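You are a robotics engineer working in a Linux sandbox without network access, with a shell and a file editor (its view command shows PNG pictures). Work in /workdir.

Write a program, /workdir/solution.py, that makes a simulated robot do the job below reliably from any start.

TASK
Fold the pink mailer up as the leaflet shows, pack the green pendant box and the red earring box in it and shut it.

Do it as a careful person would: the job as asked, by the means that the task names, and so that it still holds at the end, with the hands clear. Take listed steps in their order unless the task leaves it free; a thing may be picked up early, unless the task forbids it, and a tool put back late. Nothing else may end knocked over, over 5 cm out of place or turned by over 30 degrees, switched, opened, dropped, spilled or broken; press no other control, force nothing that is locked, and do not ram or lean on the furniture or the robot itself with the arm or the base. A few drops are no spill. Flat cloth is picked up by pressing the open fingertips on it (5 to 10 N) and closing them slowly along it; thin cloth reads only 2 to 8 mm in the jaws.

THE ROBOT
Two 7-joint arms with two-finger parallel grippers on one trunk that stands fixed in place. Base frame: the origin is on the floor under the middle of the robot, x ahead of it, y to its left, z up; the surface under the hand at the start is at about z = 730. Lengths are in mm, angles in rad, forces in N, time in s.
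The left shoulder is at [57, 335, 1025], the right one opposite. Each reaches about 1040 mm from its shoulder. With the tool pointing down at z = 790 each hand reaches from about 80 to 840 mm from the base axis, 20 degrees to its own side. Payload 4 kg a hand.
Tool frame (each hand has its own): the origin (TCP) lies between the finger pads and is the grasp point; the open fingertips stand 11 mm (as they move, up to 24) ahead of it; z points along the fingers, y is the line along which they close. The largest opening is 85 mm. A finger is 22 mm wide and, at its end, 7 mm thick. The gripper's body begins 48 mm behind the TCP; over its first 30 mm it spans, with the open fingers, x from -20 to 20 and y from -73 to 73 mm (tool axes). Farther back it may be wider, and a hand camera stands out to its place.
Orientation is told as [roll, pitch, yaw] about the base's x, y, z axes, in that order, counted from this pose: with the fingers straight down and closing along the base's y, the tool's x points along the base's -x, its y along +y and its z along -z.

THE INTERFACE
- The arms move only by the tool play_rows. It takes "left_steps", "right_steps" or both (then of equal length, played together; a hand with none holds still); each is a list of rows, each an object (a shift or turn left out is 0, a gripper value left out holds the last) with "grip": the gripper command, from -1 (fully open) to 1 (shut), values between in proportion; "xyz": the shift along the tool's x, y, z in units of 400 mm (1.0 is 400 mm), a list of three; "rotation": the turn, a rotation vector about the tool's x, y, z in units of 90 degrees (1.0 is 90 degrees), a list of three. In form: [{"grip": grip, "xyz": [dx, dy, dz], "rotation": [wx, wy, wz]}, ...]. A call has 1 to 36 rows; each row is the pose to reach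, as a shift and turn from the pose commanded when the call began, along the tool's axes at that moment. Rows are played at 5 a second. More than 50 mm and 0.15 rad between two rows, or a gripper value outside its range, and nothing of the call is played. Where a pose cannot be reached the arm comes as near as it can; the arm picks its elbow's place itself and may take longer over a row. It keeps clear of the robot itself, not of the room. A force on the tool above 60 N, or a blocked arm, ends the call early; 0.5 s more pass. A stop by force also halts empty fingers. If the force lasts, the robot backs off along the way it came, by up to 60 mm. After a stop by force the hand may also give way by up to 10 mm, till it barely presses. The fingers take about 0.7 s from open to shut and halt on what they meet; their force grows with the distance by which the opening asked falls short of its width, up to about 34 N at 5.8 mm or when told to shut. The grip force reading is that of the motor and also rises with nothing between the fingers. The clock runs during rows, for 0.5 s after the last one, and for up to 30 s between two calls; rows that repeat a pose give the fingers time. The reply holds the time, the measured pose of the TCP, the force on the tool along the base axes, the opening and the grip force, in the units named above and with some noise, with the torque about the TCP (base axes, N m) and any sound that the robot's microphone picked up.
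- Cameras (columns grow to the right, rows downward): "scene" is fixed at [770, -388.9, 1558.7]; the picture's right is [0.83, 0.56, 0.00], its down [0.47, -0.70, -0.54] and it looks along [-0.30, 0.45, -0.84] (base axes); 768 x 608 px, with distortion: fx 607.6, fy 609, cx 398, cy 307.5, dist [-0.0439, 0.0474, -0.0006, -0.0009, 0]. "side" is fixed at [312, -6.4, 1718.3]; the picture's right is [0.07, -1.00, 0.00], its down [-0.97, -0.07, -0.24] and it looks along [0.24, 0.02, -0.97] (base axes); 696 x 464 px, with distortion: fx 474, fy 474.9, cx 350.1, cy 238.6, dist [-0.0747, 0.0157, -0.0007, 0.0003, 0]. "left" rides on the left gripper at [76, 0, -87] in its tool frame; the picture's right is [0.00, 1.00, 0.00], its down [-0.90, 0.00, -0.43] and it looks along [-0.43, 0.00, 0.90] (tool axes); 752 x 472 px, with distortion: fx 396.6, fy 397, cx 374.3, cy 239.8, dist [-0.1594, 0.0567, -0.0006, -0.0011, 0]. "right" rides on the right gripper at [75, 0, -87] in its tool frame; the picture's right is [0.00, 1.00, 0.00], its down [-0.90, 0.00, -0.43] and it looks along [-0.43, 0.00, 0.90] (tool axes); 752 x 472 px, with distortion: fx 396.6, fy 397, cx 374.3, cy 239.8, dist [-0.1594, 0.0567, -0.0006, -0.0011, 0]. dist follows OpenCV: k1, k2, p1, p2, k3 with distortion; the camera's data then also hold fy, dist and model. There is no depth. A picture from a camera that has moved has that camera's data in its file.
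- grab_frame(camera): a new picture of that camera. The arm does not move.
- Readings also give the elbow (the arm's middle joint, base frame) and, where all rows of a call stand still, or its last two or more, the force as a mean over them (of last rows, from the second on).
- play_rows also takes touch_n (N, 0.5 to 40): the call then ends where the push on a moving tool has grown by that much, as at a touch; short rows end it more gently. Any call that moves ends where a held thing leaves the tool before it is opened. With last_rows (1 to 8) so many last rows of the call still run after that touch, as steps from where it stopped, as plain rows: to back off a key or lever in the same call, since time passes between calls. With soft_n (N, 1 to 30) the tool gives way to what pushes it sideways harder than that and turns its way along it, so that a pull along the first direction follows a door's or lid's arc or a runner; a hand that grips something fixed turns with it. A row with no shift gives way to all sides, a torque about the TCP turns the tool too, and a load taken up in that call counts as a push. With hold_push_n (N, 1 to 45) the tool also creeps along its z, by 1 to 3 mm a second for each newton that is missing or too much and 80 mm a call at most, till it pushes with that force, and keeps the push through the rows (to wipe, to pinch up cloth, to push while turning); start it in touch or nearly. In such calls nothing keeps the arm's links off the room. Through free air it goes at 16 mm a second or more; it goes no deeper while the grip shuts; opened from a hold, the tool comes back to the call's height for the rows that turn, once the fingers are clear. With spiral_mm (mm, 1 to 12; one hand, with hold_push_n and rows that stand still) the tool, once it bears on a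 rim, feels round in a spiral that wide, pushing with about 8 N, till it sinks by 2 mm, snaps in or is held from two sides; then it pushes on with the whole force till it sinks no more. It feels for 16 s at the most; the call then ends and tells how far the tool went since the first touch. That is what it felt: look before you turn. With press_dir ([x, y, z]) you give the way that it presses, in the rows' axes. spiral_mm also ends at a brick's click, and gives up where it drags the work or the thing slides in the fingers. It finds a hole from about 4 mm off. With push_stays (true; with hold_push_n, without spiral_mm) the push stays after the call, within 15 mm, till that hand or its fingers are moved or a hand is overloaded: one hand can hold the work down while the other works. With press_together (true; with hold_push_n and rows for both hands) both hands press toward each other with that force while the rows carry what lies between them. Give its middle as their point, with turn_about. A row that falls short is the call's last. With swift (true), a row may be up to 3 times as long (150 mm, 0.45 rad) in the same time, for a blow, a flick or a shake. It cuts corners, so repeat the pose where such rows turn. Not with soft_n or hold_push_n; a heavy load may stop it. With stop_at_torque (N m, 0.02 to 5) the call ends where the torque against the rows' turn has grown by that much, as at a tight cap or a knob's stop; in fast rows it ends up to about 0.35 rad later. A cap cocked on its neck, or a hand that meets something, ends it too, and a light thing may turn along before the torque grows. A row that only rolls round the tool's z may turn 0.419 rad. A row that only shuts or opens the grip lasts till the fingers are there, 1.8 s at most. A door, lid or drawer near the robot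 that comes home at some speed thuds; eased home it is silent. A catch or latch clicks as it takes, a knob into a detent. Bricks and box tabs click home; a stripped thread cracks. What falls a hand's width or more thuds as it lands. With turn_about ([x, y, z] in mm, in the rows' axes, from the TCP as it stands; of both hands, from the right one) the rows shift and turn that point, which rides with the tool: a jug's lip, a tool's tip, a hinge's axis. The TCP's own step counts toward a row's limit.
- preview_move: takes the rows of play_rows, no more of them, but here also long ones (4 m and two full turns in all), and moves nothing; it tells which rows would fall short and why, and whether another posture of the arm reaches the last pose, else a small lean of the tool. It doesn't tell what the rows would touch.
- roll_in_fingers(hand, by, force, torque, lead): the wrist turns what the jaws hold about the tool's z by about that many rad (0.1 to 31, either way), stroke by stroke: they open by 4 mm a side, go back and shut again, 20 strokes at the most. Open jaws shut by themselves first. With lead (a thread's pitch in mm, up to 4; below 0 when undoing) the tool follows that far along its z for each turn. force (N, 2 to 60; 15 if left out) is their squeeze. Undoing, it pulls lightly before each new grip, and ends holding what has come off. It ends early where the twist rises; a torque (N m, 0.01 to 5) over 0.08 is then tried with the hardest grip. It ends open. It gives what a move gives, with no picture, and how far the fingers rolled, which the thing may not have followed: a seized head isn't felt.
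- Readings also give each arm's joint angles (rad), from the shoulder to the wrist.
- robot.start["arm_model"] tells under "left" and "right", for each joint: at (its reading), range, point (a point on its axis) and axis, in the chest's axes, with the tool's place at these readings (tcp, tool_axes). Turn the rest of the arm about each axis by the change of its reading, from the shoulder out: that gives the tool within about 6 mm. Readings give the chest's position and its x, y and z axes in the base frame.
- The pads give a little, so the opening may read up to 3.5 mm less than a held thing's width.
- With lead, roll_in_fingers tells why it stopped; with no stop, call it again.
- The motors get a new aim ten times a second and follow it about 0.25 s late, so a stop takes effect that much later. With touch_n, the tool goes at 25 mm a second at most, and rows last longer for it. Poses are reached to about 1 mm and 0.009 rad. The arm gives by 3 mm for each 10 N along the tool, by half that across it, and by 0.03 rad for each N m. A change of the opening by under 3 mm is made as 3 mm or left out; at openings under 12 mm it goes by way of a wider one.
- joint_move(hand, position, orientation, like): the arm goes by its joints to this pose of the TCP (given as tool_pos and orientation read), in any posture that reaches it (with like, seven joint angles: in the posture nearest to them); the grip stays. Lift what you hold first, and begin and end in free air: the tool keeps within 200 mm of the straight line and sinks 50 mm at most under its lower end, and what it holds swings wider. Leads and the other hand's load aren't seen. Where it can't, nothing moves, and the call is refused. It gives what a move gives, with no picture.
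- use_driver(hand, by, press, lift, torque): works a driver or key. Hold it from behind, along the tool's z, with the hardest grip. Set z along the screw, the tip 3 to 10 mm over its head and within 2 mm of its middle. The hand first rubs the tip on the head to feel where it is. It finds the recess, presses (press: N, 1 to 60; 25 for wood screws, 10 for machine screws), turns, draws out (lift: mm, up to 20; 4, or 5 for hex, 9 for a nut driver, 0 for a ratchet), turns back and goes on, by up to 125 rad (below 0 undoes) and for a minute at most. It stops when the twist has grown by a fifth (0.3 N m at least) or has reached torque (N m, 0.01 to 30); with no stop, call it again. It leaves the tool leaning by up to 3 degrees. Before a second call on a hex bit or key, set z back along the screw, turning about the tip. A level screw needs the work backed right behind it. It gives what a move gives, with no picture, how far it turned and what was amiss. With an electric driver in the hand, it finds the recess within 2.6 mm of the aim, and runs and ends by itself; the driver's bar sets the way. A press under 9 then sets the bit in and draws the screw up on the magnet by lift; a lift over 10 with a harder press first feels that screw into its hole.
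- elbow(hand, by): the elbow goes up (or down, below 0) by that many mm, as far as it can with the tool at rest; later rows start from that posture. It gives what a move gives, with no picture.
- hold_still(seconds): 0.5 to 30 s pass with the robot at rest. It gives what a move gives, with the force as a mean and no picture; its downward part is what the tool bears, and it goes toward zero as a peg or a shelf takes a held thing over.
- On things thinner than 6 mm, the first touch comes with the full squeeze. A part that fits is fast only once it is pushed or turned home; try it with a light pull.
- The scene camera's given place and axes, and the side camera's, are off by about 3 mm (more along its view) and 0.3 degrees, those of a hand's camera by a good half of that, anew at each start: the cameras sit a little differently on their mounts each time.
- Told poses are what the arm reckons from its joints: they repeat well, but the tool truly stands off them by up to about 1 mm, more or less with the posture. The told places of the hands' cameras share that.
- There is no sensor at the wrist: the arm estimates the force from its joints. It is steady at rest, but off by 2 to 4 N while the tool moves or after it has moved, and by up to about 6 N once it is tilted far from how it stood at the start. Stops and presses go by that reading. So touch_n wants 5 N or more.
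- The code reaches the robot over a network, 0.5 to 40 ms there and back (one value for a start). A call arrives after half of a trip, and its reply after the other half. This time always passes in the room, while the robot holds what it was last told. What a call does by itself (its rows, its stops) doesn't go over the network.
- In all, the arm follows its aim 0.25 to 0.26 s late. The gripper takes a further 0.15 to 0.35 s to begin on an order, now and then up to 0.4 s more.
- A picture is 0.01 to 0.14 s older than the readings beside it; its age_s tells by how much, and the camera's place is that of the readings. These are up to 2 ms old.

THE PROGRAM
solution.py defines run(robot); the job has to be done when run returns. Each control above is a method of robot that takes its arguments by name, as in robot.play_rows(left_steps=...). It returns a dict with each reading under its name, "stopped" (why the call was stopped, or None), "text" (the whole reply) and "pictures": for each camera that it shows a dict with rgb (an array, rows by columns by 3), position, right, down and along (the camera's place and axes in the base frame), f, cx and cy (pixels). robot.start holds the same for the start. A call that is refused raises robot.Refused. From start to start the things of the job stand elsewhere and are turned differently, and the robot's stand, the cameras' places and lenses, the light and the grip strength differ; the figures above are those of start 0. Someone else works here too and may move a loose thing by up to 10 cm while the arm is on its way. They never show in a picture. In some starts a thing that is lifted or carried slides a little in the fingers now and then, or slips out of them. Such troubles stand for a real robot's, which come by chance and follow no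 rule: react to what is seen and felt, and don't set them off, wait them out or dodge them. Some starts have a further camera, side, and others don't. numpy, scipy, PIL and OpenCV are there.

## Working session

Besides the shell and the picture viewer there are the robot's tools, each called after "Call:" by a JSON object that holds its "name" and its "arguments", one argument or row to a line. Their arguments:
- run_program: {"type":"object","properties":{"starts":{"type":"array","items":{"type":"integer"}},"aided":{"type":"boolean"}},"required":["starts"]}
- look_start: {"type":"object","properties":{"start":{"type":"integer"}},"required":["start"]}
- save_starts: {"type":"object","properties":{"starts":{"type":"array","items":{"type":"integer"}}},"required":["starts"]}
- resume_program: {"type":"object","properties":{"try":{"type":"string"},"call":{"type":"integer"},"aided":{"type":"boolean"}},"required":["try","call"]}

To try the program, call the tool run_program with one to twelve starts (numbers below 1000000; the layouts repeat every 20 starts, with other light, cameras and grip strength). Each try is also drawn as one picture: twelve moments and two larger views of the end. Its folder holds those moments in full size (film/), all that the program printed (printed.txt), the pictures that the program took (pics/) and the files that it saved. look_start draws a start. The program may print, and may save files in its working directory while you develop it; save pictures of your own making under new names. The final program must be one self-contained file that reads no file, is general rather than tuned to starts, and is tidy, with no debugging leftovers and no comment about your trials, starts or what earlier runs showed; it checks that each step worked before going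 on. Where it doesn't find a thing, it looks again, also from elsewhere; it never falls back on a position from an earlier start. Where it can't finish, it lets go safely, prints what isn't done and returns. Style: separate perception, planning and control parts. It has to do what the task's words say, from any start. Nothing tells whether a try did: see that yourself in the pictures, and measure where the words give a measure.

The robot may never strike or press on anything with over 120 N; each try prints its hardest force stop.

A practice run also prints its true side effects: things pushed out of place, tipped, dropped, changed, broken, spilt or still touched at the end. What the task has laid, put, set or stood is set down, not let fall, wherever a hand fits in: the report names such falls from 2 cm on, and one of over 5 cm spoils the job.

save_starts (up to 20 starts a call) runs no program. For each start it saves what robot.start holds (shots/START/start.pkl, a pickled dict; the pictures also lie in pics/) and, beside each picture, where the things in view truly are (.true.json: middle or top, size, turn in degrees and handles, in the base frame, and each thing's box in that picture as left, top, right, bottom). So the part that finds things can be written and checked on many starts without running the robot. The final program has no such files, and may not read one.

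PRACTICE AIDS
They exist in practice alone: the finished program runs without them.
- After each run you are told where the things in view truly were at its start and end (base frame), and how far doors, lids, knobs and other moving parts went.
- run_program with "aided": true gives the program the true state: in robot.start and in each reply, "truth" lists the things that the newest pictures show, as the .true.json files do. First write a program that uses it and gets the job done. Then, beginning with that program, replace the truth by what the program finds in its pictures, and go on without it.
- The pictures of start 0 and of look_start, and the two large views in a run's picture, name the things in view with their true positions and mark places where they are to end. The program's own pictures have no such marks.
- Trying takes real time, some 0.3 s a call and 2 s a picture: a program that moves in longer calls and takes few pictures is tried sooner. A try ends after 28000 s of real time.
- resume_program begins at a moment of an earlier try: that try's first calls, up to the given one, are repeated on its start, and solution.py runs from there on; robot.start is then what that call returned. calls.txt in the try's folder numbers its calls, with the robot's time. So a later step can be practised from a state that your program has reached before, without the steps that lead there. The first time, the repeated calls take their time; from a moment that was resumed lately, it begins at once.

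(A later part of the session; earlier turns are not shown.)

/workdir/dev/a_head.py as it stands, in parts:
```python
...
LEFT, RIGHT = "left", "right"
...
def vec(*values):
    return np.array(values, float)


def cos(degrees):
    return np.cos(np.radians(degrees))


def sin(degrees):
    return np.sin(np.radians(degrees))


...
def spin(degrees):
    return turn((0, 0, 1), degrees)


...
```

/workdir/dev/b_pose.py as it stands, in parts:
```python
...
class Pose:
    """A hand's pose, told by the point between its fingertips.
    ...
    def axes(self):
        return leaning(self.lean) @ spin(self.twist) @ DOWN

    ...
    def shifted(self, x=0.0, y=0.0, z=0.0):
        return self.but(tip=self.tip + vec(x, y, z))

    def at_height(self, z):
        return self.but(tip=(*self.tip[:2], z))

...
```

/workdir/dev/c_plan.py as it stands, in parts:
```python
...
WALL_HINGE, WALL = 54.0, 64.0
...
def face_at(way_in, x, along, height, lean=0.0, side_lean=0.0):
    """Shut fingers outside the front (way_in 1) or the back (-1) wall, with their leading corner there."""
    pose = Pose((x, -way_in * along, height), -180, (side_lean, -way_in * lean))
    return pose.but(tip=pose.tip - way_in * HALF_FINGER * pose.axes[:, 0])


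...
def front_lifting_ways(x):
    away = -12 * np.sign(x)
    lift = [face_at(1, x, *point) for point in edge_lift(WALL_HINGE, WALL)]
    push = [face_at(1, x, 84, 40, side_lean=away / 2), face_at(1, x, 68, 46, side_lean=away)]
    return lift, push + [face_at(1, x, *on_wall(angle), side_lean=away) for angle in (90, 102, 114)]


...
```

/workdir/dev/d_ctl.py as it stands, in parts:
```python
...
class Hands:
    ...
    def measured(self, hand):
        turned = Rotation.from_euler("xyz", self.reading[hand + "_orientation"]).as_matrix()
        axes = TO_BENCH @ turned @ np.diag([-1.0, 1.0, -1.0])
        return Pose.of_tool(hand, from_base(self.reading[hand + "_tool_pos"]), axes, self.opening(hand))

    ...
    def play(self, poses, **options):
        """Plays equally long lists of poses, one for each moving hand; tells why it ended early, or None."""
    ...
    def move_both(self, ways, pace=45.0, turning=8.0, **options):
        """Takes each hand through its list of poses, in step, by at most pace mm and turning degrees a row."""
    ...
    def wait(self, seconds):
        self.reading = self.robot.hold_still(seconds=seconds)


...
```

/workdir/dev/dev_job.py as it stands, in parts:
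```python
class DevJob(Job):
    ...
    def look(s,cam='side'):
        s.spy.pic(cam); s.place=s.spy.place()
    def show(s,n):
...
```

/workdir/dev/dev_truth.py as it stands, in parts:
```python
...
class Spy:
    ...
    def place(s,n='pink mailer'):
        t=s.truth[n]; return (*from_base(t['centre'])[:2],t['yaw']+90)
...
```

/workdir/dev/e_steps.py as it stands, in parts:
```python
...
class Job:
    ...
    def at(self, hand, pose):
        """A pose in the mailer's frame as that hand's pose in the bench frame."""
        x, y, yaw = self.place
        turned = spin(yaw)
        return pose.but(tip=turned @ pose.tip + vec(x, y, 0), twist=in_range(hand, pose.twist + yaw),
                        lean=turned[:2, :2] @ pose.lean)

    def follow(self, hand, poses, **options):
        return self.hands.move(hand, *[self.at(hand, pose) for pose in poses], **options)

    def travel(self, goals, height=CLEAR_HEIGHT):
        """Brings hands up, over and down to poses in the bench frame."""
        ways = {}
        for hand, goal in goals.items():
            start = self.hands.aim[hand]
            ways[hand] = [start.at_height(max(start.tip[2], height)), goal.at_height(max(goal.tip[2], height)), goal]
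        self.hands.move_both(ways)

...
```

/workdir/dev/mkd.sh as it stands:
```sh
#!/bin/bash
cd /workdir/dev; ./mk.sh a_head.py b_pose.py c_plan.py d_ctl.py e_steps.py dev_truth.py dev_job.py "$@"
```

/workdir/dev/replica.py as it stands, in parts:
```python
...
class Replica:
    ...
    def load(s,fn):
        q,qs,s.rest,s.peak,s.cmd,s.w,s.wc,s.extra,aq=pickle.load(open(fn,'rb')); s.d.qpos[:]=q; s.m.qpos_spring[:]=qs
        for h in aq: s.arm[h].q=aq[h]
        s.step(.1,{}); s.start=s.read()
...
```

```bash
cd /workdir; ls runs; cat dev/e2.py | head -50; echo ------; cat dev/e3.py | head -40; for r in runs/00[3-9]*; do echo == $r; head -14 $r/printed.txt | cut -c1-170; done
```

```text
002_start18
003_start18
004_start18
005_start18
006_start18
007_start18
008_start18
009_start18
010_start18
011_start18
012_start18
013_start18
014_start18
015_start18
016_start18
def run(robot):
    b=Bot(robot)
    m=b.truth['pink mailer']; c=V(*m['centre']); c[2]=730; M=Rz(m['yaw'])
    W=lambda x,y,z: c+M@V(x,y,z)
    B=M@Rz(90)   # base-like axes turned with the mailer
    def tip(P,R,off=(0,0,24),g=1): return (P-R@V(*off),R,g)
    RL=B@Rx(-30)@Rz(90)@R0; RR=B@R0
    b.go2([tip(W(-50,0,40),RL,(0,0,17),w2g(60))],[tip(W(40,-135,40),RR)],verbose=False)
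    b.go('left',tip(W(-50,0,10),RL,(0,0,17),w2g(60)),verbose=False)
    b.play({'left':[(*b.cmd['left'],w2g(60))]*10},hold_push_n=35,push_stays=True,press_dir=list(RL.T@V(0,0,-1)))
    def trial(name,R,off,g,z0,r0):
        def edge(z,r): return tip(W(40,-54-np.sqrt(r*r-z*z),z0+z),R,off,g)
        b.go('right',edge(30,80),verbose=False)
        b.go('right',edge(0,70),step=8,verbose=False)
        b.go('right',edge(0,r0),step=2,verbose=False)
        print(name,'F',b.F('right'))
        for z in (1.5,3,5,8,12):
            b.go('right',edge(z,r0),step=1,verbose=False); b.pic('side'); t=b.truth['pink mailer front wall']
            print('  ',z,t['now'],t['centre'][2],b.F('right'),np.round(M.T@(b.meas('right')[0]+R@V(*off)-c),1))
        b.go('right',edge(12,80),verbose=False)
    trial('x side',RR,(-11,0,24),1,0.3,58)
    trial('pad back',B@Rz(90)@R0,(0,7,24),1,0.3,58)
    trial('pad back tilt',B@Ry(-10)@Rz(90)@R0,(0,7,24),1,2.3,58)
    trial('x side tilt',B@Ry(-5)@R0,(-11,0,24),1,1.8,58)
------
def run(robot):
    t0=time.time()
    b=Bot(robot)
    m=b.truth['pink mailer']; c=V(*m['centre']); c[2]=730; M=Rz(m['yaw'])
    W=lambda x,y,z: c+M@V(x,y,z)
    B=M@Rz(90)
    def tip(P,R,off=(0,0,24),g=1): return (P-R@V(*off),R,g)
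    RL=B@Ry(15)@Rz(180)@R0; R=B@R0; off=(-11,0,24); gl=w2g(70)
    b.go('right',tip(W(25,-135,40),R,off),verbose=False)
    b.go('left',(V(480,200,950),Rz(90)@R0,gl),tip(W(0,10,40),RL,(0,0,15),gl),tip(W(0,10,10),RL,(0,0,15),gl))
    pd=list(RL.T@V(0,0,-1))
    b.play({'left':[(*b.cmd['left'],gl)]*8},hold_push_n=35,push_stays=True,press_dir=pd)
    b.pic('side')
    def pt(y,z): return tip(W(25,y,z),R,off)
    def edge(a,r): return pt(-54-r*np.cos(np.radians(a)),r*np.sin(np.radians(a))+.2)
    def show(n):
        t=b.truth['pink mailer front wall']; print(n,t['now'],np.round(M.T@b.F('right'),1),np.round(M.T@(b.meas('right')[0]+R@V(*off)-c),1),b.angles())
    b.go('right',pt(-123,0.2),step=10,verbose=False); show('down')
    b.go('right',edge(0,56.5),step=2,verbose=False); show('press')
    for a in (10,20,30,40,50):
        b.go('right',*[edge(x,56.5) for x in (a-7,a-3,a)],step=2,verbose=False); show(a)
    b.go("right",pt(-135,52),step=10,verbose=False); show('released')
    R=B@Ry(-35)@R0
    b.go("right",pt(-135,13.5),step=10,verbose=False); b.go("right",pt(-108,13.5),step=10,verbose=False)
    def face(a,r=50):
        u=V(0,-np.cos(np.radians(a)),np.sin(np.radians(a))); n=V(0,-np.sin(np.radians(a)),-np.cos(np.radians(a)))
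        Rm=M.T@R; P=V(25,-54,1.3)+r*u+1.3*n
        gap=max(0,-(Rm@V(22,0,0))@n)
        if (Rm@V(0,0,-1))@n<0: gap=max(gap,(64-r)*np.tan(np.arcsin(-(Rm@V(0,0,-1))@n)))
        P=P+gap*n; P[2]=max(P[2],14)
        return tip(W(*P),R,off)
    def arc(a0,a1): b.go('right',*[face(a) for a in np.linspace(a0,a1,int(abs(a1-a0)/12)+2)],(None,),(None,),step=12,verbose=False)
    arc(30,60); show(60); arc(60,90); show(90); arc(90,35); show('released')
    arc(35,90); show(90); b.note(robot.hold_still(seconds=15)); show('held'); arc(90,35); show('released')
    arc(35,90); show(90); arc(90,120); show(120); arc(120,45); show('released')
    arc(45,150); show(150); b.pic('scene','s1'); b.pic('side'); arc(150,60); show('released')
    b.note(robot.hold_still(seconds=10)); show('later')
    print('real',time.time()-t0)
== runs/003_start18
#1 t=2.7 left p=[439.5 190.5 810.1] err=[ 0.3 -0.   0.4] aerr=0.3 F=[ 2.8 -0.7 -1.5] w=0.0  
#1 t=2.7 right p=[304.8  62.1 813.6] err=[-0.1  0.1 -0.4] aerr=0.3 F=[0.7 1.  0.5] w=0.0  
#2 t=3.7 right p=[327.1  64.5 768.4] err=[ 0.3  0.2 -0.6] aerr=0.3 F=[0.8 0.9 1.5] w=0.0  
#3 t=5.8 right p=[326.2  64.7 756.6] err=[-0.6  0.4 10.6] aerr=0.3 F=[ 0.8 -0.9  3. ] w=0.0 stopped in row 8 (right hand): the force on the tool changed by as much as was
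card touch [326.2, 64.7, 756.6]
#4 t=6.5 right p=[327.1  63.2 769.2] err=[ 0.3 -1.1  0.2] aerr=0.5 F=[ 0.6 -0.6  1.3] w=0.0  
#5 t=7.7 right p=[369.6 -47.3 769.2] err=[ 0.9 -0.4  0.2] aerr=0.8 F=[ 0.2 -0.1  0.5] w=0.0  
#6 t=10.2 right p=[369.5 -47.1 754. ] err=[ 0.8 -0.2  8. ] aerr=0.5 F=[0.9 1.  2.3] w=0.0 stopped in row 10 (right hand): the force on the tool changed by as much as was 
table touch [369.5, -47.1, 754.0]
#7 t=11.7 right p=[296.5  61.2 768.6] err=[-0.5  0.  -0.4] aerr=0.4 F=[0.  0.2 0.7] w=0.0  
#8 t=12.6 left p=[438.4 190.6 764.7] err=[-0.8  0.1  0. ] aerr=0.3 F=[ 2.5 -2.3 -1.5] w=0.0  
#9 t=15.0 left p=[439.2 190.6 754.8] err=[-0.   0.1 13.1] aerr=0.2 F=[ 2.6 -1.   1. ] w=0.0 stopped in row 9 (left hand): the force on the tool changed by as much as was 
#10 t=15.7 left p=[439.1 190.6 754.5] err=[-0.1  0.   1.7] aerr=0.0 F=[ 2.3 -1.1  3.8] w=0.0  
#11 t=16.8 right p=[296.7  61.2 753.9] err=[-0.3  0.  -0.6] aerr=0.5 F=[0.3 0.2 1. ] w=0.0  
== runs/004_start18
#1 t=3.4 left p=[418.8 193.2 785.3] err=[-0.   0.1  0.6] aerr=0.3 F=[ 1.9 -1.8  0.1] w=60.5  
#1 t=3.4 right p=[296.4  71.5 793.7] err=[ 0.5  0.4 -0.3] aerr=0.1 F=[-0.7  1.4  1.2] w=0.0  
#2 t=4.1 left p=[418.5 193.2 755. ] err=[-0.3  0.1  0.3] aerr=0.3 F=[ 2.4 -1.3 -0.5] w=60.5  
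#3 t=7.5 left p=[418.9 192.9 753.6] err=[ 0.1 -0.2 -1.1] aerr=0.3 F=[ 1.   0.  22.5] w=61.6  
#4 t=9.1 right p=[296.1  70.8 754.4] err=[ 0.2 -0.3 -0.3] aerr=0.1 F=[1.1 0.7 1.5] w=0.0  
 | [426.0, 125.0, 731.0] -84.0 0
#7 t=11.1 right p=[301.2  71.4 754.7] err=[-1.7 -0.4  0. ] aerr=0.1 F=[-2.3 -1.   1.7] w=0.0  
#8 t=13.4 right p=[304.7  71.9 771.5] err=[-0.3 -0.2  0.5] aerr=0.1 F=[ 0.2  0.  -0.3] w=0.0  
63  | [426.0, 125.0, 731.0] -84.0 0 [ 1.2 -0.6 19.6]
#12 t=17.0 right p=[301.4  71.8 755. ] err=[-2.5 -0.1  0.3] aerr=0.2 F=[-2.4 -0.9  0.9] w=0.0  
#13 t=19.4 right p=[306.   71.8 771. ] err=[ 0.  -0.4  0.3] aerr=0.2 F=[-0.7 -0.6  0.7] w=0.0  
62  | [426.0, 125.0, 731.0] -84.0 0 [ 1.5 -0.8 19.7]
#17 t=23.1 right p=[302.   72.1 754.5] err=[-2.9  0.1 -0.2] aerr=0.2 F=[-4.5 -0.7  2. ] w=0.0  
#18 t=25.5 right p=[307.2  72.  770.7] err=[ 0.3 -0.3  0.2] aerr=0.2 F=[ 0.2  1.4 -0.3] w=0.0  
== runs/005_start18
#3 t=6.6 left p=[419.3 182.9 753.2] err=[-0.6 -0.3 -1.5] aerr=0.2 F=[ 0.4  1.  35.3] w=62.8  
x side F [-8.6 -2.5  4.2]
   1.5 0.0 731.0 [-7.  -1.1  1.6] [  40.3 -118.1    0.4]
   3 0.9 732.0 [-6.6 -1.7  0.6] [  40.8 -117.7    1.3]
   5 2.7 733.0 [-6.7 -1.9  0.3] [  41.  -117.6    3.4]
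   8 5.8 735.0 [-6.9 -2.2 -0.4] [  41.2 -116.8    7. ]
   12 8.4 736.0 [-6.1 -3.1 -0.6] [  41.2 -116.     9.8]
pad back F [-6.  -0.9  9.9]
   1.5 0.0 731.0 [-2.2  1.6  4.6] [  39.7 -112.7    2.7]
   3 0.0 731.0 [-0.6  1.6  1.8] [  40.5 -111.7    2.9]
   5 0.0 731.0 [-0.5 -0.1  1.7] [  39.5 -111.6    5.5]
   8 0.0 731.0 [-1.4 -0.3  0.4] [  40.3 -111.4    8.4]
   12 0.0 731.0 [-1.4  0.5  1. ] [  40.  -111.1   12.8]
pad back tilt F [-0.8  0.4 -0.9]
== runs/006_start18
30 0.2 [-0.1 -0.2 -1.1]  | [429.0, 125.0, 731.0] -83.0 0
released 0.2 [-1.   0.2  1.4]  | [429.0, 125.0, 731.0] -83.0 0
38 0.0 [ 0.1 -0.5 -0.8]  | [429.0, 125.0, 731.0] -83.0 0
a 0.0 [-0.7  2.1  0.5]  | [429.0, 125.0, 731.0] -83.0 0
released 0.0 [-0.2  0.5  0.5]  | [429.0, 125.0, 731.0] -83.0 0
b 0.0 [ 1.5  0.  -0.7]  | [429.0, 125.0, 731.0] -83.0 0
released 0.0 [ 1.1 -1.3 -0.9]  | [429.0, 125.0, 731.0] -83.0 0
10 s later 0.0 [ 1.1 -1.3 -0.9]  | [429.0, 125.0, 731.0] -83.0 0
== runs/007_start18
#3 t=6.7 left p=[418.7 193.7 754.3] err=[-0.1  0.6 -0.4] aerr=0.3 F=[ 0.8  0.5 10.7] w=60.8  
#4 t=8.6 left p=[389.3 190.7 753.7] err=[ 5.4  0.7 -0.6] aerr=1.1 F=[ 8.6 -2.3 12.6] w=61.2  
#5 t=10.3 left p=[388.8 190.3 752.7] err=[-0.5 -0.4 -1. ] aerr=0.7 F=[ 5.6 -0.8 30.9] w=63.2  
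 | [413.0, 124.0, 731.0] -83.0 0
 | [413.0, 124.0, 731.0] -83.0 0
under 0.1 [  4.3 -20.3   7.4]  | [413.0, 124.0, 731.0] -83.0 0
0 0.1 [ -0.2 -14.   -8.7]  | [413.0, 124.0, 731.0] -83.0 0
10 12.8 [ 0.7 -5.7  0.8] FW=13 | [415.0, 124.0, 731.0] -82.0 0
20 21.0 [ 1.8 -6.1 -0.7] FW=21 | [415.0, 124.0, 731.0] -82.0 0
30 29.2 [ 0.1 -5.9 -1. ] FW=29 | [415.0, 124.0, 731.0] -82.0 0
released 15.0 [  5.2 -12.8  48.6] FW=15 | [415.0, 124.0, 731.0] -82.0 0
45 45.1 [-0.1 -4.  -2.1] FW=45 | [415.0, 124.0, 731.0] -82.0 0
55 53.4 [-1.  -4.3 -0.5] FW=53 | [415.0, 124.0, 731.0] -82.0 0
released 24.7 [  5.  -11.5  47.7] FW=25 | [415.0, 124.0, 731.0] -82.0 0
== runs/008_start18
#2 t=8.9 left p=[469.7 129.  754.2] err=[ 0.1 -0.6 -0.3] aerr=0.2 F=[ 2.8 -2.6  0.5] w=70.6  
#3 t=11.0 left p=[469.5 127.8 749.3] err=[-0.1 -1.8 -5.2] aerr=0.8 F=[-5.  -1.3 34.5] w=73.7  
down -0.0 [0.3 0.7 1. ] [ 2.50e+01 -1.23e+02 -1.00e-01]  | [426.0, 125.0, 732.0] -84.0 0
press -0.2 [ 3.3 -8.   1.8] [  25.3 -114.8    0.5] LOW=1 ROW=1 | [429.0, 125.0, 732.0] -84.0 0
10 3.6 [ 1.7 -6.5 -0.3] [  25.1 -114.7    8.5] BW=1 FW=4 LOW=1 ROW=1 | [430.0, 125.0, 733.0] -84.0 1
20 6.0 [ 1.4 -9.1  1.2] [  25.4 -113.3   18.2] BW=4 FW=6 LOW=1 ROW=1 | [430.0, 125.0, 735.0] -84.0 4
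30 9.7 [  2.4 -12.6   1.7] [  25.6 -111.3   27.1] BW=5 FW=10 LOW=1 ROW=1 | [430.0, 125.0, 736.0] -84.0 5
40 21.6 [  2.9 -13.    1.5] [  25.7 -107.1   35.5] BW=4 FW=22 LOW=1 ROW=1 | [431.0, 125.0, 735.0] -84.0 4
released 9.1 [0.3 0.4 1.4] [  24.6 -135.1   45.5] FW=9 LOW=1 ROW=1 | [431.0, 125.0, 732.0] -84.0 0
60 8.6 [-1.  -1.3  0.5] [ 25.3 -80.1  44.4] FW=9 LOW=1 ROW=1 | [431.0, 125.0, 732.0] -84.0 0
90 8.6 [-0.9  0.2 -0.1] [ 24.8 -55.6  52. ] FW=9 LOW=1 ROW=1 | [431.0, 125.0, 732.0] -84.0 0
released 8.6 [-0.5 -0.5 -0.3] [ 24.9 -99.2  25. ] FW=9 LOW=1 ROW=1 | [431.0, 125.0, 732.0] -84.0 0
90 8.6 [-0.6 -1.3 -0.3] [ 25.  -55.3  52. ] FW=9 LOW=1 ROW=1 | [431.0, 125.0, 732.0] -84.0 0
held 8.6 [-0.6 -1.4 -0.3] [ 25.1 -55.3  51.9] FW=9 LOW=1 ROW=1 | [431.0, 125.0, 732.0] -84.0 0
== runs/009_start18
#2 t=8.9 left p=[439.7 126.7 754.4] err=[-0.1  0.2 -0.1] aerr=0.2 F=[ 2.1 -2.3  0.2] w=70.6  
#3 t=11.0 left p=[439.4 125.5 749.6] err=[-0.4 -1.  -4.9] aerr=0.6 F=[-6.4 -0.4 33.8] w=72.9  
down 0.0 [-0.7  0.8  1.5] [  24.7 -123.5    0.5]  | [426.0, 125.0, 731.0] -84.0 0
press 0.2 [ 1.1 -7.1  2.3] [  25.1 -114.7    0. ] LOW=1 | [430.0, 125.0, 731.0] -84.0 0
10 7.8 [ 1.1 -7.4  0.1] [  24.9 -114.3    8.6] FW=8 LOW=1 | [430.0, 125.0, 731.0] -84.0 0
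20 15.5 [ 0.8 -6.6 -0.7] [  25.1 -112.6   17.1] FW=16 LOW=1 | [430.0, 125.0, 731.0] -84.0 0
30 25.3 [ 1.2 -8.9  1.2] [  25.  -108.7   27.6] FW=25 LOW=1 | [430.0, 125.0, 731.0] -84.0 0
40 34.2 [  0.2 -10.1   3. ] [  25.2 -103.9   36.4] FW=34 LOW=1 | [430.0, 125.0, 731.0] -84.0 0
50 45.7 [ 1.5 -8.7  6.1] [ 24.2 -95.8  44.8] FW=46 LOW=1 | [430.0, 125.0, 731.0] -84.0 0
released 18.1 [-0.5  1.2 -0.6] [  24.5 -135.    52.1] FW=18 LOW=1 | [430.0, 125.0, 731.0] -84.0 0
60 54.7 [-0.3 -6.1 -2. ] [ 25.2 -81.4  43.9] FW=55 LOW=1 | [430.0, 125.0, 731.0] -84.0 0
90 83.9 [-1.6 -4.5  3. ] [ 25.2 -56.5  52.4] FW=84 LOW=1 | [430.0, 125.0, 731.0] -84.0 0
released 41.0 [ 0.2  1.  -0.9] [ 24.9 -98.9  25.2] FW=41 LOW=1 | [430.0, 125.0, 731.0] -84.0 0
90 84.2 [ 1.1 -3.8  1.3] [ 24.8 -56.1  52.4] FW=84 LOW=1 | [430.0, 125.0, 731.0] -84.0 0
```

```bash
cd /workdir/dev; cat > t3.py <<'E'
def run(robot):
    j=DevJob(robot); j.look(); h=j.hands
    hold=Pose((38,32,5),-180,(32,6))
    lift,fold=front_lifting_ways(26)
    j.travel({RIGHT:j.at(RIGHT,hold.at_height(40)),LEFT:j.at(LEFT,lift[0].at_height(40))})
    j.follow(RIGHT,[hold.shifted(z=3)],pace=25); j.show('above')
    aim=h.aim[RIGHT]
    h.play({RIGHT:[aim]*8},hold_push_n=42,push_stays=True,press_dir=(-aim.axes[2]).tolist()); j.show('vert')
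    j.follow(LEFT,lift[:1],pace=12); j.show('down')
    def pushed(poses,n):
        aim=h.aim[LEFT]; d=aim.axes.T@spin(j.place[2])@vec(0,1,0)
        h.play({LEFT:[j.at(LEFT,p) for p in poses]},hold_push_n=n,press_dir=d.tolist())
    way=[face_at(1,26,WALL_HINGE+64*cos(a)+2,64*sin(a)) for a in [0]*6+list(np.arange(2,37,2.5))]
    pushed(way,11); j.show('lifted'); print(h.reading['text'][-600:])
    j.follow(LEFT,fold,pace=8); j.show('up')
    j.follow(LEFT, fold[-2::-1] + [fold[0].shifted(y=-15), fold[0].shifted(y=-15, z=50)], pace=15); j.show('back')
    j.follow(RIGHT,[hold.shifted(z=10)],pace=8); j.show('off')
    j.follow(RIGHT,[hold.shifted(z=-5)],pace=8); j.show('plain5')
    j.follow(RIGHT,[hold.shifted(z=-10)],pace=8); j.show('plain10')
    j.follow(RIGHT,[hold.shifted(z=-14)],pace=8); j.show('plain14')
    h.wait(3); j.show('later')
    j.follow(RIGHT,[hold.shifted(z=10)],pace=8); j.show('off')
E
./mkd.sh t3.py
```

```text
ok
```

Call:
{"name": "run_program", "arguments": {
  "starts": [18],
  "aided": true
}}

```text
start 18: the program ran to its end; ended at 29 s after 14 calls; force stops 1, the hardest at 62 N; side effects: none; picture: runs/017_start18/film.png
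truly, at the start (base frame, mm): pink mailer middle [426.0, 125.0, 731.0], turned -84.0 degrees; green pendant box middle [702.0, -121.0, 740.0], turned -113.0 degrees; pink mailer inside top [430.0, 125.0, 733.0], turned -84.0 degrees; red earring box middle [562.0, -76.0, 741.0], turned -82.0 degrees; pink mailer left back ear middle [500.0, 237.0, 731.0], turned to 0.0 degrees (shut 90.0, open 0.0); pink mailer back wall middle [512.0, 134.0, 731.0], turned to -0.0 degrees (shut 90.0, open 0.0); pink mailer left lid wing middle [586.0, 238.0, 731.0], turned to 0.0 degrees (shut 90.0, open 0.0); pink mailer left outer wall middle [414.0, 240.0, 731.0], turned to -0.0 degrees (shut 90.0, open 0.0); pink mailer left wall top middle [410.0, 276.0, 731.0], turned to 0.0 degrees (shut 90.0, open 0.0); pink mailer lid middle [596.0, 143.0, 731.0], turned to -0.0 degrees (shut 90.0, open 0.0); pink mailer left inner wall middle [406.0, 311.0, 731.0], turned to 0.0 degrees (shut 90.0, open 0.0); folded teal t-shirt middle [515.0, -252.0, 760.0], turned -89.0 degrees; pink mailer left front ear middle [330.0, 219.0, 731.0], turned to -0.0 degrees (shut 90.0, open 0.0); pink mailer right back ear middle [521.0, 31.0, 731.0], turned to 0.0 degrees (shut 90.0, open 0.0); pink mailer tuck flap middle [677.0, 151.0, 731.0], turned to -0.0 degrees (shut 90.0, open 0.0); pink mailer front wall middle [340.0, 116.0, 731.0], turned to 0.0 degrees (shut 90.0, open 0.0)
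truly, at the end (base frame, mm): pink mailer middle [433.0, 130.0, 732.0], turned -84.0 degrees; green pendant box middle [702.0, -121.0, 740.0], turned -113.0 degrees; pink mailer inside top [437.0, 130.0, 733.0], turned -84.0 degrees; red earring box middle [562.0, -76.0, 741.0], turned -82.0 degrees; pink mailer right outer wall middle [445.0, 14.0, 732.0], turned to 0.3 degrees (shut 90.0, open 0.0); pink mailer right back ear middle [529.0, 35.0, 732.0], turned to 0.1 degrees (shut 90.0, open 0.0); pink mailer back wall middle [520.0, 139.0, 732.0], turned to 0.0 degrees (shut 90.0, open 0.0); pink mailer right wall top middle [449.0, -21.0, 732.0], turned to -0.0 degrees (shut 90.0, open 0.0); pink mailer front wall middle [348.0, 121.0, 738.0], turned to 12.1 degrees (shut 90.0, open 0.0); pink mailer right front ear middle [360.0, 18.0, 738.0], turned to 0.0 degrees (shut 90.0, open 0.0); pink mailer right inner wall middle [453.0, -56.0, 732.0], turned to -0.0 degrees (shut 90.0, open 0.0); pink mailer right lid wing middle [614.0, 52.0, 732.0], turned to -0.0 degrees (shut 90.0, open 0.0); pink mailer lid middle [604.0, 147.0, 732.0], turned to -0.0 degrees (shut 90.0, open 0.0); pink mailer left back ear middle [507.0, 242.0, 732.0], turned to 0.0 degrees (shut 90.0, open 0.0); pink mailer left front ear middle [339.0, 224.0, 738.0], turned to 0.1 degrees (shut 90.0, open 0.0); pink mailer left outer wall middle [421.0, 245.0, 732.0], turned to 0.1 degrees (shut 90.0, open 0.0)
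truly, parts that move: pink mailer left back ear turns from 90 (shut) to 0 (open) degrees: 0 at the start, 0 to 0 on the way, 0 at the end; pink mailer back wall turns from 90 (shut) to 0 (open) degrees: -0 at the start, -0 to 0.2 on the way, 0 at the end; pink mailer left lid wing turns from 90 (shut) to 0 (open) degrees: 0 at the start, 0 to 0 on the way, 0 at the end; pink mailer left outer wall turns from 90 (shut) to 0 (open) degrees: -0 at the start, -0 to 0.3 on the way, 0.1 at the end; pink mailer left wall top turns from 90 (shut) to 0 (open) degrees: 0 at the start, 0 to 0 on the way, 0 at the end; pink mailer lid turns from 90 (shut) to 0 (open) degrees: -0 at the start, -0.2 to -0 on the way, -0 at the end; pink mailer left inner wall turns from 90 (shut) to 0 (open) degrees: 0 at the start, 0 to 0 on the way, 0 at the end; pink mailer left front ear turns from 90 (shut) to 0 (open) degrees: -0 at the start, -0 to 0.1 on the way, 0.1 at the end
above #3 t7 L[26,-135,41|-0,1,-1] R[38,32,8|1,1,1]  |-125 426 6 
vert #4 t9 L[26,-135,41|-0,1,-1] R[38,33,4|12,-10,42]  |-125 426 6 
down #5 t11 L[26,-135,-0|2,1,0] R[37,33,4|12,-9,42]  |-126 426 6 
lifted #6 t16 L[24,-114,35|-2,-9,1] R[36,38,4|6,-4,40] front=32 |-128 431 6 
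gles: [0.661, 0.562, -0.115, 2.14, 0.124, 0.464, -0.972]
left_elbow: [239.8, 196.9, 1381.1]
right_tool_pos: [471.2, 80.7, 753.9]
right_orientation: [-0.579, -0.073, -3.004]
right_ft_force: [-2.9, -6.8, 40.1]
right_still pressing with: 42
right_torque: [0.17, -0.1, -0.18]
right_width: 0.0
right_grasp_force: 25.7
right_joint angles: [0.288, 0.983, -0.346, 1.597, -0.579, 0.532, 0.145]
right_elbow: [396.1, -236.8, 1260.1]
left joints allow a turn about the tool's z of: [5.061, -3.316]
chest position: [-0.7, -0.1, 1024.8]
chest axes: [[1.0, 0.0, 0.0009], [0.0, 1.0, 0.0002], [-0.0009, -0.0002, 1.0]]
up #7 t19 L[27,-39,49|3,1,0] R[35,40,4|5,-2,40] front=12 |-129 434 6 
back #8 t21 L[28,-104,92|1,2,-0] R[35,40,4|5,-2,40] front=12 |-129 434 6 
off #9 t22 L[27,-104,91|1,2,-0] R[35,40,4|-2,4,21] front=12 |-129 434 6 
plain5 #10 t23 L[27,-104,91|1,3,-0] R[35,40,4|5,-3,46] front=12 |-129 434 6 
plain10 #11 t24 L[27,-104,91|1,2,-0] R[35,40,4|7,-5,55] front=12 |-129 434 6 
  #12 play_rows: stopped in row 1 (right hand): the force on the tool passed its limit at 62 N (the readings are from 
plain14 #12 t25 L[27,-104,91|1,0,0] R[35,42,5|-2,0,5] front=12 |-130 434 6 
later #13 t28 L[27,-103,91|1,1,-0] R[35,42,5|-2,0,5] front=12 |-130 434 6 
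off #14 t29 L[27,-103,91|1,1,0] R[37,31,13|0,-1,3] front=12 |-130 433 6
```

```bash
cd /workdir/dev; grep -n "class Arm" -A42 geo.py; cat > t3.py <<'E'
def run(robot):
    j=DevJob(robot); j.look(); h=j.hands; log=[]
    def rec(hand):
        log.append((hand,h.aim[hand].tcp,h.aim[hand].axes,h.measured(hand).tcp,h.measured(hand).axes,{k:v for k,v in h.reading.items() if k not in('pictures','truth','text')}))
    for R,L in ((Pose((38,32,5),-180,(32,6)),Pose((-150,0,2.6),180,(0,0))),(Pose((150,0,2.6),-90,(0,0)),Pose((-40,200,5),180,(-28,8))),(Pose((50,-90,4),-270,(15,0)),Pose((-100,90,4),90,(-10,10)))):
        P={RIGHT:R,LEFT:L}
        j.travel({k:j.at(k,p.shifted(z=8)) for k,p in P.items()},height=60)
        for d in ((0,0,4),(0,0,-6),(0,0,-14),(3,0,-14),(3,-3,-14),(-3,-3,-14),(0,0,-6),(0,0,6)):
            h.move_both({k:[j.at(k,p.shifted(*d))]*3 for k,p in P.items()},pace=10); rec(RIGHT); rec(LEFT)
    pickle.dump((log,robot.start['arm_model']),open('comp.pkl','wb'))
E
./mkd.sh t3.py
```

```text
62:class Arm:
63-    def __init__(s,h,start=0):
64-        st=pickle.load(open(f'/workdir/shots/{start}/start.pkl','rb')); m=st['arm_model'][h]
65-        s.at=np.array(m['at']); s.rng=np.array(m['range']); s.pt=np.array(m['point'])+V(0,0,1024.8); s.ax=np.array([unit(a) for a in m['axis']])
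66-        s.tcp=np.array(m['tcp'])+V(0,0,1024.8); s.R=np.array(m['tool_axes']).T; s.q=s.at.copy(); s.h=h
67-    def fk(s,q):
68-        R=np.eye(3);t=np.zeros(3);A=[];P=[]
69-        for i in range(7):
70-            a=R@s.ax[i];p=R@s.pt[i]+t;A.append(a);P.append(p)
71-            Q=Rot.from_rotvec(a*(q[i]-s.at[i])).as_matrix(); R=Q@R; t=Q@(t-p)+p
72-        return R@s.tcp+t,R@s.R,np.array(A),np.array(P)
73-    def ik(s,p,R,it=25):
74-        q=s.q.copy(); mid=s.rng.mean(1); half=(s.rng[:,1]-s.rng[:,0])/2
75-        for k in range(it):
76-            c,Rc,A,P=s.fk(q); e=np.r_[(p-c)/300,Rot.from_matrix(R@Rc.T).as_rotvec()]
77-            if k>2 and np.linalg.norm(e)<1e-3: break
78-            J=np.vstack([np.cross(A,c-P).T/300,A.T]); u=(q-mid)/half
79-            Wt=np.ones(7)
80-            for _ in range(3):
81-                Ji=(J*Wt).T@np.linalg.inv((J*Wt)@J.T+1e-4*np.eye(6)); dq=Ji@e
82-                if k<3: dq+=(np.eye(7)-Ji@J)@(-.25*np.sign(u)*np.maximum(np.abs(u)-.85,0)/.15*Wt)*.3
83-                bad=(np.abs((q+dq-mid)/half)>1)&(Wt>0)
84-                if not bad.any(): break
85-                Wt[bad]=1e-4
86-            q=np.clip(q+dq*min(1,.3/(np.abs(dq).max()+1e-9)),s.rng[:,0],s.rng[:,1])
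87-        c,Rc,A,P=s.fk(q); s.q=q; s.P=P
88-        return np.linalg.norm(p-c)+300*Rot.from_matrix(R@Rc.T).magnitude(),(half-np.abs(q-mid))
ok
```

Call:
{"name": "run_program", "arguments": {
  "starts": [18]
}}

```text
start 18: the program crashed; ended at 0 s after 1 calls; force stops 0; side effects: none; picture: runs/018_start18/film.png
truly, at the start (base frame, mm): pink mailer middle [426.0, 125.0, 731.0], turned -84.0 degrees; green pendant box middle [702.0, -121.0, 740.0], turned -113.0 degrees; pink mailer inside top [430.0, 125.0, 733.0], turned -84.0 degrees; red earring box middle [562.0, -76.0, 741.0], turned -82.0 degrees; pink mailer left back ear middle [500.0, 237.0, 731.0], turned to 0.0 degrees (shut 90.0, open 0.0); pink mailer back wall middle [512.0, 134.0, 731.0], turned to -0.0 degrees (shut 90.0, open 0.0); pink mailer left lid wing middle [586.0, 238.0, 731.0], turned to 0.0 degrees (shut 90.0, open 0.0); pink mailer left outer wall middle [414.0, 240.0, 731.0], turned to -0.0 degrees (shut 90.0, open 0.0); pink mailer left wall top middle [410.0, 276.0, 731.0], turned to 0.0 degrees (shut 90.0, open 0.0); pink mailer lid middle [596.0, 143.0, 731.0], turned to -0.0 degrees (shut 90.0, open 0.0); pink mailer left inner wall middle [406.0, 311.0, 731.0], turned to 0.0 degrees (shut 90.0, open 0.0); folded teal t-shirt middle [515.0, -252.0, 760.0], turned -89.0 degrees; pink mailer left front ear middle [330.0, 219.0, 731.0], turned to -0.0 degrees (shut 90.0, open 0.0); pink mailer right back ear middle [521.0, 31.0, 731.0], turned to 0.0 degrees (shut 90.0, open 0.0); pink mailer tuck flap middle [677.0, 151.0, 731.0], turned to -0.0 degrees (shut 90.0, open 0.0); pink mailer front wall middle [340.0, 116.0, 731.0], turned to 0.0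 degrees (shut 90.0, open 0.0)
truly, at the end (base frame, mm): pink mailer middle [426.0, 125.0, 731.0], turned -84.0 degrees; green pendant box middle [702.0, -121.0, 740.0], turned -113.0 degrees; pink mailer inside top [430.0, 125.0, 733.0], turned -84.0 degrees; red earring box middle [562.0, -76.0, 741.0], turned -82.0 degrees; pink mailer left back ear middle [500.0, 237.0, 731.0], turned to 0.0 degrees (shut 90.0, open 0.0); pink mailer back wall middle [512.0, 134.0, 731.0], turned to -0.0 degrees (shut 90.0, open 0.0); pink mailer left lid wing middle [586.0, 238.0, 731.0], turned to 0.0 degrees (shut 90.0, open 0.0); pink mailer left outer wall middle [414.0, 240.0, 731.0], turned to -0.0 degrees (shut 90.0, open 0.0); pink mailer left wall top middle [410.0, 276.0, 731.0], turned to 0.0 degrees (shut 90.0, open 0.0); pink mailer lid middle [596.0, 143.0, 731.0], turned to -0.0 degrees (shut 90.0, open 0.0); pink mailer left inner wall middle [406.0, 311.0, 731.0], turned to 0.0 degrees (shut 90.0, open 0.0); folded teal t-shirt middle [515.0, -252.0, 760.0], turned -89.0 degrees; pink mailer left front ear middle [330.0, 219.0, 731.0], turned to -0.0 degrees (shut 90.0, open 0.0); pink mailer right back ear middle [521.0, 31.0, 731.0], turned to 0.0 degrees (shut 90.0, open 0.0); pink mailer tuck flap middle [677.0, 151.0, 731.0], turned to -0.0 degrees (shut 90.0, open 0.0); pink mailer front wall middle [340.0, 116.0, 731.0], turned to 0.0 degrees (shut 90.0, open 0.0)
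truly, parts that move: pink mailer left back ear turns from 90 (shut) to 0 (open) degrees: 0 at the start, 0 to 0 on the way, 0 at the end; pink mailer back wall turns from 90 (shut) to 0 (open) degrees: -0 at the start, -0 to -0 on the way, -0 at the end; pink mailer left lid wing turns from 90 (shut) to 0 (open) degrees: 0 at the start, 0 to 0 on the way, 0 at the end; pink mailer left outer wall turns from 90 (shut) to 0 (open) degrees: -0 at the start, -0 to -0 on the way, -0 at the end; pink mailer left wall top turns from 90 (shut) to 0 (open) degrees: 0 at the start, 0 to 0 on the way, 0 at the end; pink mailer lid turns from 90 (shut) to 0 (open) degrees: -0 at the start, -0 to -0 on the way, -0 at the end; pink mailer left inner wall turns from 90 (shut) to 0 (open) degrees: 0 at the start, 0 to 0 on the way, 0 at the end; pink mailer left front ear turns from 90 (shut) to 0 (open) degrees: -0 at the start, -0 to -0 on the way, -0 at the end
Traceback (most recent call last):
  File "solution.py", line 417, in run
    j=DevJob(robot); j.look(); h=j.hands; log=[]
                     ~~~~~~^^
  File "solution.py", line 407, in look
    s.spy.pic(cam); s.place=s.spy.place()
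                            ~~~~~~~~~~~^^
  File "solution.py", line 391, in place
    t=s.truth[n]; return (*from_base(t['centre'])[:2],t['yaw']+90)
      ~~~~~~~^^^
KeyError: 'pink mailer'
```

Call:
{"name": "run_program", "arguments": {
  "starts": [18],
  "aided": true
}}

```text
start 18: the program ran to its end; ended at 43 s after 28 calls; force stops 0; side effects: none; picture: runs/019_start18/film.png
truly, at the start (base frame, mm): pink mailer middle [426.0, 125.0, 731.0], turned -84.0 degrees; green pendant box middle [702.0, -121.0, 740.0], turned -113.0 degrees; pink mailer inside top [430.0, 125.0, 733.0], turned -84.0 degrees; red earring box middle [562.0, -76.0, 741.0], turned -82.0 degrees; pink mailer left back ear middle [500.0, 237.0, 731.0], turned to 0.0 degrees (shut 90.0, open 0.0); pink mailer back wall middle [512.0, 134.0, 731.0], turned to -0.0 degrees (shut 90.0, open 0.0); pink mailer left lid wing middle [586.0, 238.0, 731.0], turned to 0.0 degrees (shut 90.0, open 0.0); pink mailer left outer wall middle [414.0, 240.0, 731.0], turned to -0.0 degrees (shut 90.0, open 0.0); pink mailer left wall top middle [410.0, 276.0, 731.0], turned to 0.0 degrees (shut 90.0, open 0.0); pink mailer lid middle [596.0, 143.0, 731.0], turned to -0.0 degrees (shut 90.0, open 0.0); pink mailer left inner wall middle [406.0, 311.0, 731.0], turned to 0.0 degrees (shut 90.0, open 0.0); folded teal t-shirt middle [515.0, -252.0, 760.0], turned -89.0 degrees; pink mailer left front ear middle [330.0, 219.0, 731.0], turned to -0.0 degrees (shut 90.0, open 0.0); pink mailer right back ear middle [521.0, 31.0, 731.0], turned to 0.0 degrees (shut 90.0, open 0.0); pink mailer tuck flap middle [677.0, 151.0, 731.0], turned to -0.0 degrees (shut 90.0, open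 0.0); pink mailer front wall middle [340.0, 116.0, 731.0], turned to 0.0 degrees (shut 90.0, open 0.0)
truly, at the end (base frame, mm): pink mailer middle [426.0, 125.0, 732.0], turned -84.0 degrees; green pendant box middle [702.0, -121.0, 740.0], turned -113.0 degrees; pink mailer inside top [430.0, 125.0, 733.0], turned -84.0 degrees; red earring box middle [562.0, -76.0, 741.0], turned -82.0 degrees; pink mailer left back ear middle [500.0, 237.0, 732.0], turned to -0.0 degrees (shut 90.0, open 0.0); pink mailer right front ear middle [352.0, 13.0, 732.0], turned to 0.0 degrees (shut 90.0, open 0.0); pink mailer front wall middle [340.0, 116.0, 732.0], turned to 0.0 degrees (shut 90.0, open 0.0); pink mailer left lid wing middle [586.0, 238.0, 732.0], turned to 0.1 degrees (shut 90.0, open 0.0); pink mailer left outer wall middle [414.0, 240.0, 732.0], turned to 0.0 degrees (shut 90.0, open 0.0); pink mailer back wall middle [512.0, 134.0, 732.0], turned to -0.0 degrees (shut 90.0, open 0.0); pink mailer left wall top middle [410.0, 276.0, 732.0], turned to 0.3 degrees (shut 90.0, open 0.0); pink mailer right outer wall middle [438.0, 9.0, 732.0], turned to 0.0 degrees (shut 90.0, open 0.0); pink mailer left inner wall middle [406.0, 311.0, 732.0], turned to 0.0 degrees (shut 90.0, open 0.0); pink mailer lid middle [596.0, 143.0, 732.0], turned to 0.0 degrees (shut 90.0, open 0.0); pink mailer right wall top middle [442.0, -26.0, 732.0], turned to 0.2 degrees (shut 90.0, open 0.0); pink mailer right inner wall middle [446.0, -61.0, 732.0], turned to -0.0 degrees (shut 90.0, open 0.0)
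truly, parts that move: pink mailer left back ear turns from 90 (shut) to 0 (open) degrees: 0 at the start, -0.2 to 0.1 on the way, -0 at the end; pink mailer back wall turns from 90 (shut) to 0 (open) degrees: -0 at the start, -0 to -0 on the way, -0 at the end; pink mailer left lid wing turns from 90 (shut) to 0 (open) degrees: 0 at the start, 0 to 0.1 on the way, 0.1 at the end; pink mailer left outer wall turns from 90 (shut) to 0 (open) degrees: -0 at the start, -0.1 to -0 on the way, 0 at the end; pink mailer left wall top turns from 90 (shut) to 0 (open) degrees: 0 at the start, 0 to 0.7 on the way, 0.3 at the end; pink mailer lid turns from 90 (shut) to 0 (open) degrees: -0 at the start, -0.1 to -0 on the way, 0 at the end; pink mailer left inner wall turns from 90 (shut) to 0 (open) degrees: 0 at the start, 0 to 0 on the way, 0 at the end; pink mailer left front ear turns from 90 (shut) to 0 (open) degrees: -0 at the start, -0 to -0 on the way, 0 at the end
```

```bash
cd /workdir/dev; cat > fitc.py <<'E'
import pickle,numpy as np,geo,glob
from scipy.spatial.transform import Rotation as Rot
from scipy.optimize import nnls
log,am=pickle.load(open(glob.glob('/workdir/runs/019_start18/**/comp.pkl',recursive=True)[0],'rb'))
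TB=np.array([[0.,-1,0],[1,0,0],[0,0,1]]); arms={h:geo.Arm(h,18) for h in('left','right')}
A=[];B=[];S=[]
for h,ap,aR,mp,mR,r in log:
    c,Rc,ax,P=arms[h].fk(np.array(r[h+'_joint angles'])); J=np.vstack([np.cross(ax,c-P).T/1000,ax.T])
    w=np.r_[r[h+'_ft_force'],r[h+'_torque']]; d=np.r_[TB.T@(mp-ap)/1000,TB.T@Rot.from_matrix(mR@aR.T).as_rotvec()]
    tau=J.T@w; W=np.array([1,1,1,.1,.1,.1]); A.append((J*tau)*W[:,None]); B.append(d*W); S.append((h,w,d,J))
x,res=nnls(np.vstack(A),np.concatenate(B)); print('kp',1/(x+1e-9),x*1000)
np.set_printoptions(precision=1,suppress=True,linewidth=150)
for (h,w,d,J),a in sorted(zip(S,A),key=lambda t:t[0][0]):
    if w[2]>20: print(h[0],w[:3],d[:3]*1000,(a@x)[:3]*1000,np.degrees(d[3:]),np.degrees((a@x)[3:]*10))
E
python fitc.py
```

```text
kp [5.40469864e+02 4.29875166e+02 7.05589830e+03 1.00000000e+09
 1.00000000e+09 1.44030326e+02 1.00000000e+09] [1.85024092 2.32625574 0.1417244  0.         0.         6.94298126
 0.        ]
l [-5.2 -0.5 33.3] [-0.3 -0.1 13.6] [ 2.1 -1.4  8.4] [-0.2 -0.1 -0. ] [-0.2 -0.6 -0.1]
l [-5.8  4.9 34.5] [-0.6  2.8 13.6] [ 1.6 -0.1  8.3] [ 0.2 -0.1  0.1] [-0.2 -0.4  0.1]
l [-1.8  5.7 33.4] [ 2.2  3.1 13.6] [4.8 0.  8.8] [ 0.2 -0.4  0.1] [-0.3 -1.   0.2]
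l [-1.7 -4.1 32.5] [ 2.9 -2.6 13.6] [ 5.3 -2.3  9.1] [-0.5 -0.6 -0. ] [-0.3 -1.2 -0.2]
l [-5.1 -0.5 21.9] [ 0.1  0.  13.2] [-0.1 -2.2 14.5] [-0.3 -0.6 -0.2] [-0.2 -0.3 -0.7]
l [-7.7  2.7 23.2] [-0.1  2.8 13.3] [-1.  -0.8 14.9] [-0.1 -0.5 -0.2] [-0.2 -0.1 -0.6]
l [-3.   2.2 21.5] [ 2.8  3.  13.2] [ 2.7  0.4 14.7] [-0.1 -0.9  0. ] [-0.  -0.8 -0.3]
l [-2.4  1.3 27.5] [ 0.7 -0.2 14. ] [ 1.3  2.6 10.9] [0.3 0.  0.2] [ 0.5 -0.4 -0.2]
l [-2.5  4.2 27.9] [ 0.3  2.7 14. ] [ 1.1  4.  11.3] [0.6 0.  0.3] [ 0.5 -0.4 -0.1]
l [ 0.5  5.9 27.6] [ 3.2  3.  14. ] [ 3.5  4.5 11.8] [ 0.6 -0.3  0.4] [ 0.5 -0.8  0.1]
l [ 1.2 -2.2 26. ] [ 3.8 -2.8 14.1] [ 5.   0.6 10.8] [-0.  -0.5  0.2] [ 0.3 -1.1 -0.2]
r [-5.7 -6.5 23.8] [ 0.1 -0.1 13.1] [-0.6  1.9 13.2] [ 0.8 -0.5  0.3] [ 0.5 -0.2  0.6]
r [-4.6 -2.1 22.3] [-0.2  2.7 12.8] [-0.9  2.9 12.9] [ 1.1 -0.6  0.4] [ 0.5 -0.3  0.7]
r [-0.7 -0.2 21.1] [ 2.6  3.  12.8] [ 3.   2.4 13.1] [ 1.2 -1.   0.4] [ 0.5 -0.9  0.3]
r [-2.8 -9.3 24. ] [ 3.3 -2.7 12.9] [ 3.8  0.1 13.6] [ 0.7 -0.7  0. ] [ 0.5 -0.6  0.2]
r [-7.6 -5.9 28.1] [ 0.3  0.5 14.2] [ 1.6 -1.2 12.5] [-0.2 -0.2  0.1] [-0.1 -0.5  0. ]
r [-7.6 -1.7 27. ] [ 0.   3.4 14.2] [ 2.2  1.8 12.5] [ 0.1 -0.3  0.2] [ 0.2 -0.8  0.2]
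r [-2.8 -0.8 24.8] [ 2.9  3.6 14.3] [ 4.7  3.1 12.8] [ 0.2 -0.7  0.1] [ 0.6 -1.1  0.1]
r [-2.  -8.8 26.9] [ 3.5 -2.1 14.2] [ 3.8 -2.9 12.6] [-0.3 -0.6  0.1] [-0.1 -0.6 -0.3]
r [-3.9 -5.2 31.7] [-0.1  0.4 15.1] [ 0.3  7.  14.8] [ 0.3 -0.1 -0. ] [ 1.5 -0.2  0.2]
r [-3.4 -2.1 30.2] [-0.4  3.3 15.2] [ 0.1  7.4 14.9] [ 0.5 -0.2  0.1] [ 1.5 -0.3  0.3]
r [ 0.5 -1.2 28.6] [ 2.4  3.6 15.2] [ 3.9  6.6 14.9] [ 0.6 -0.5  0. ] [ 1.5 -0.8 -0. ]
r [-0.6 -9.1 31.9] [ 3.1 -2.1 15.1] [ 4.7  5.3 14.2] [-0.1 -0.4 -0.2] [ 1.4 -0.7 -0.2]
```

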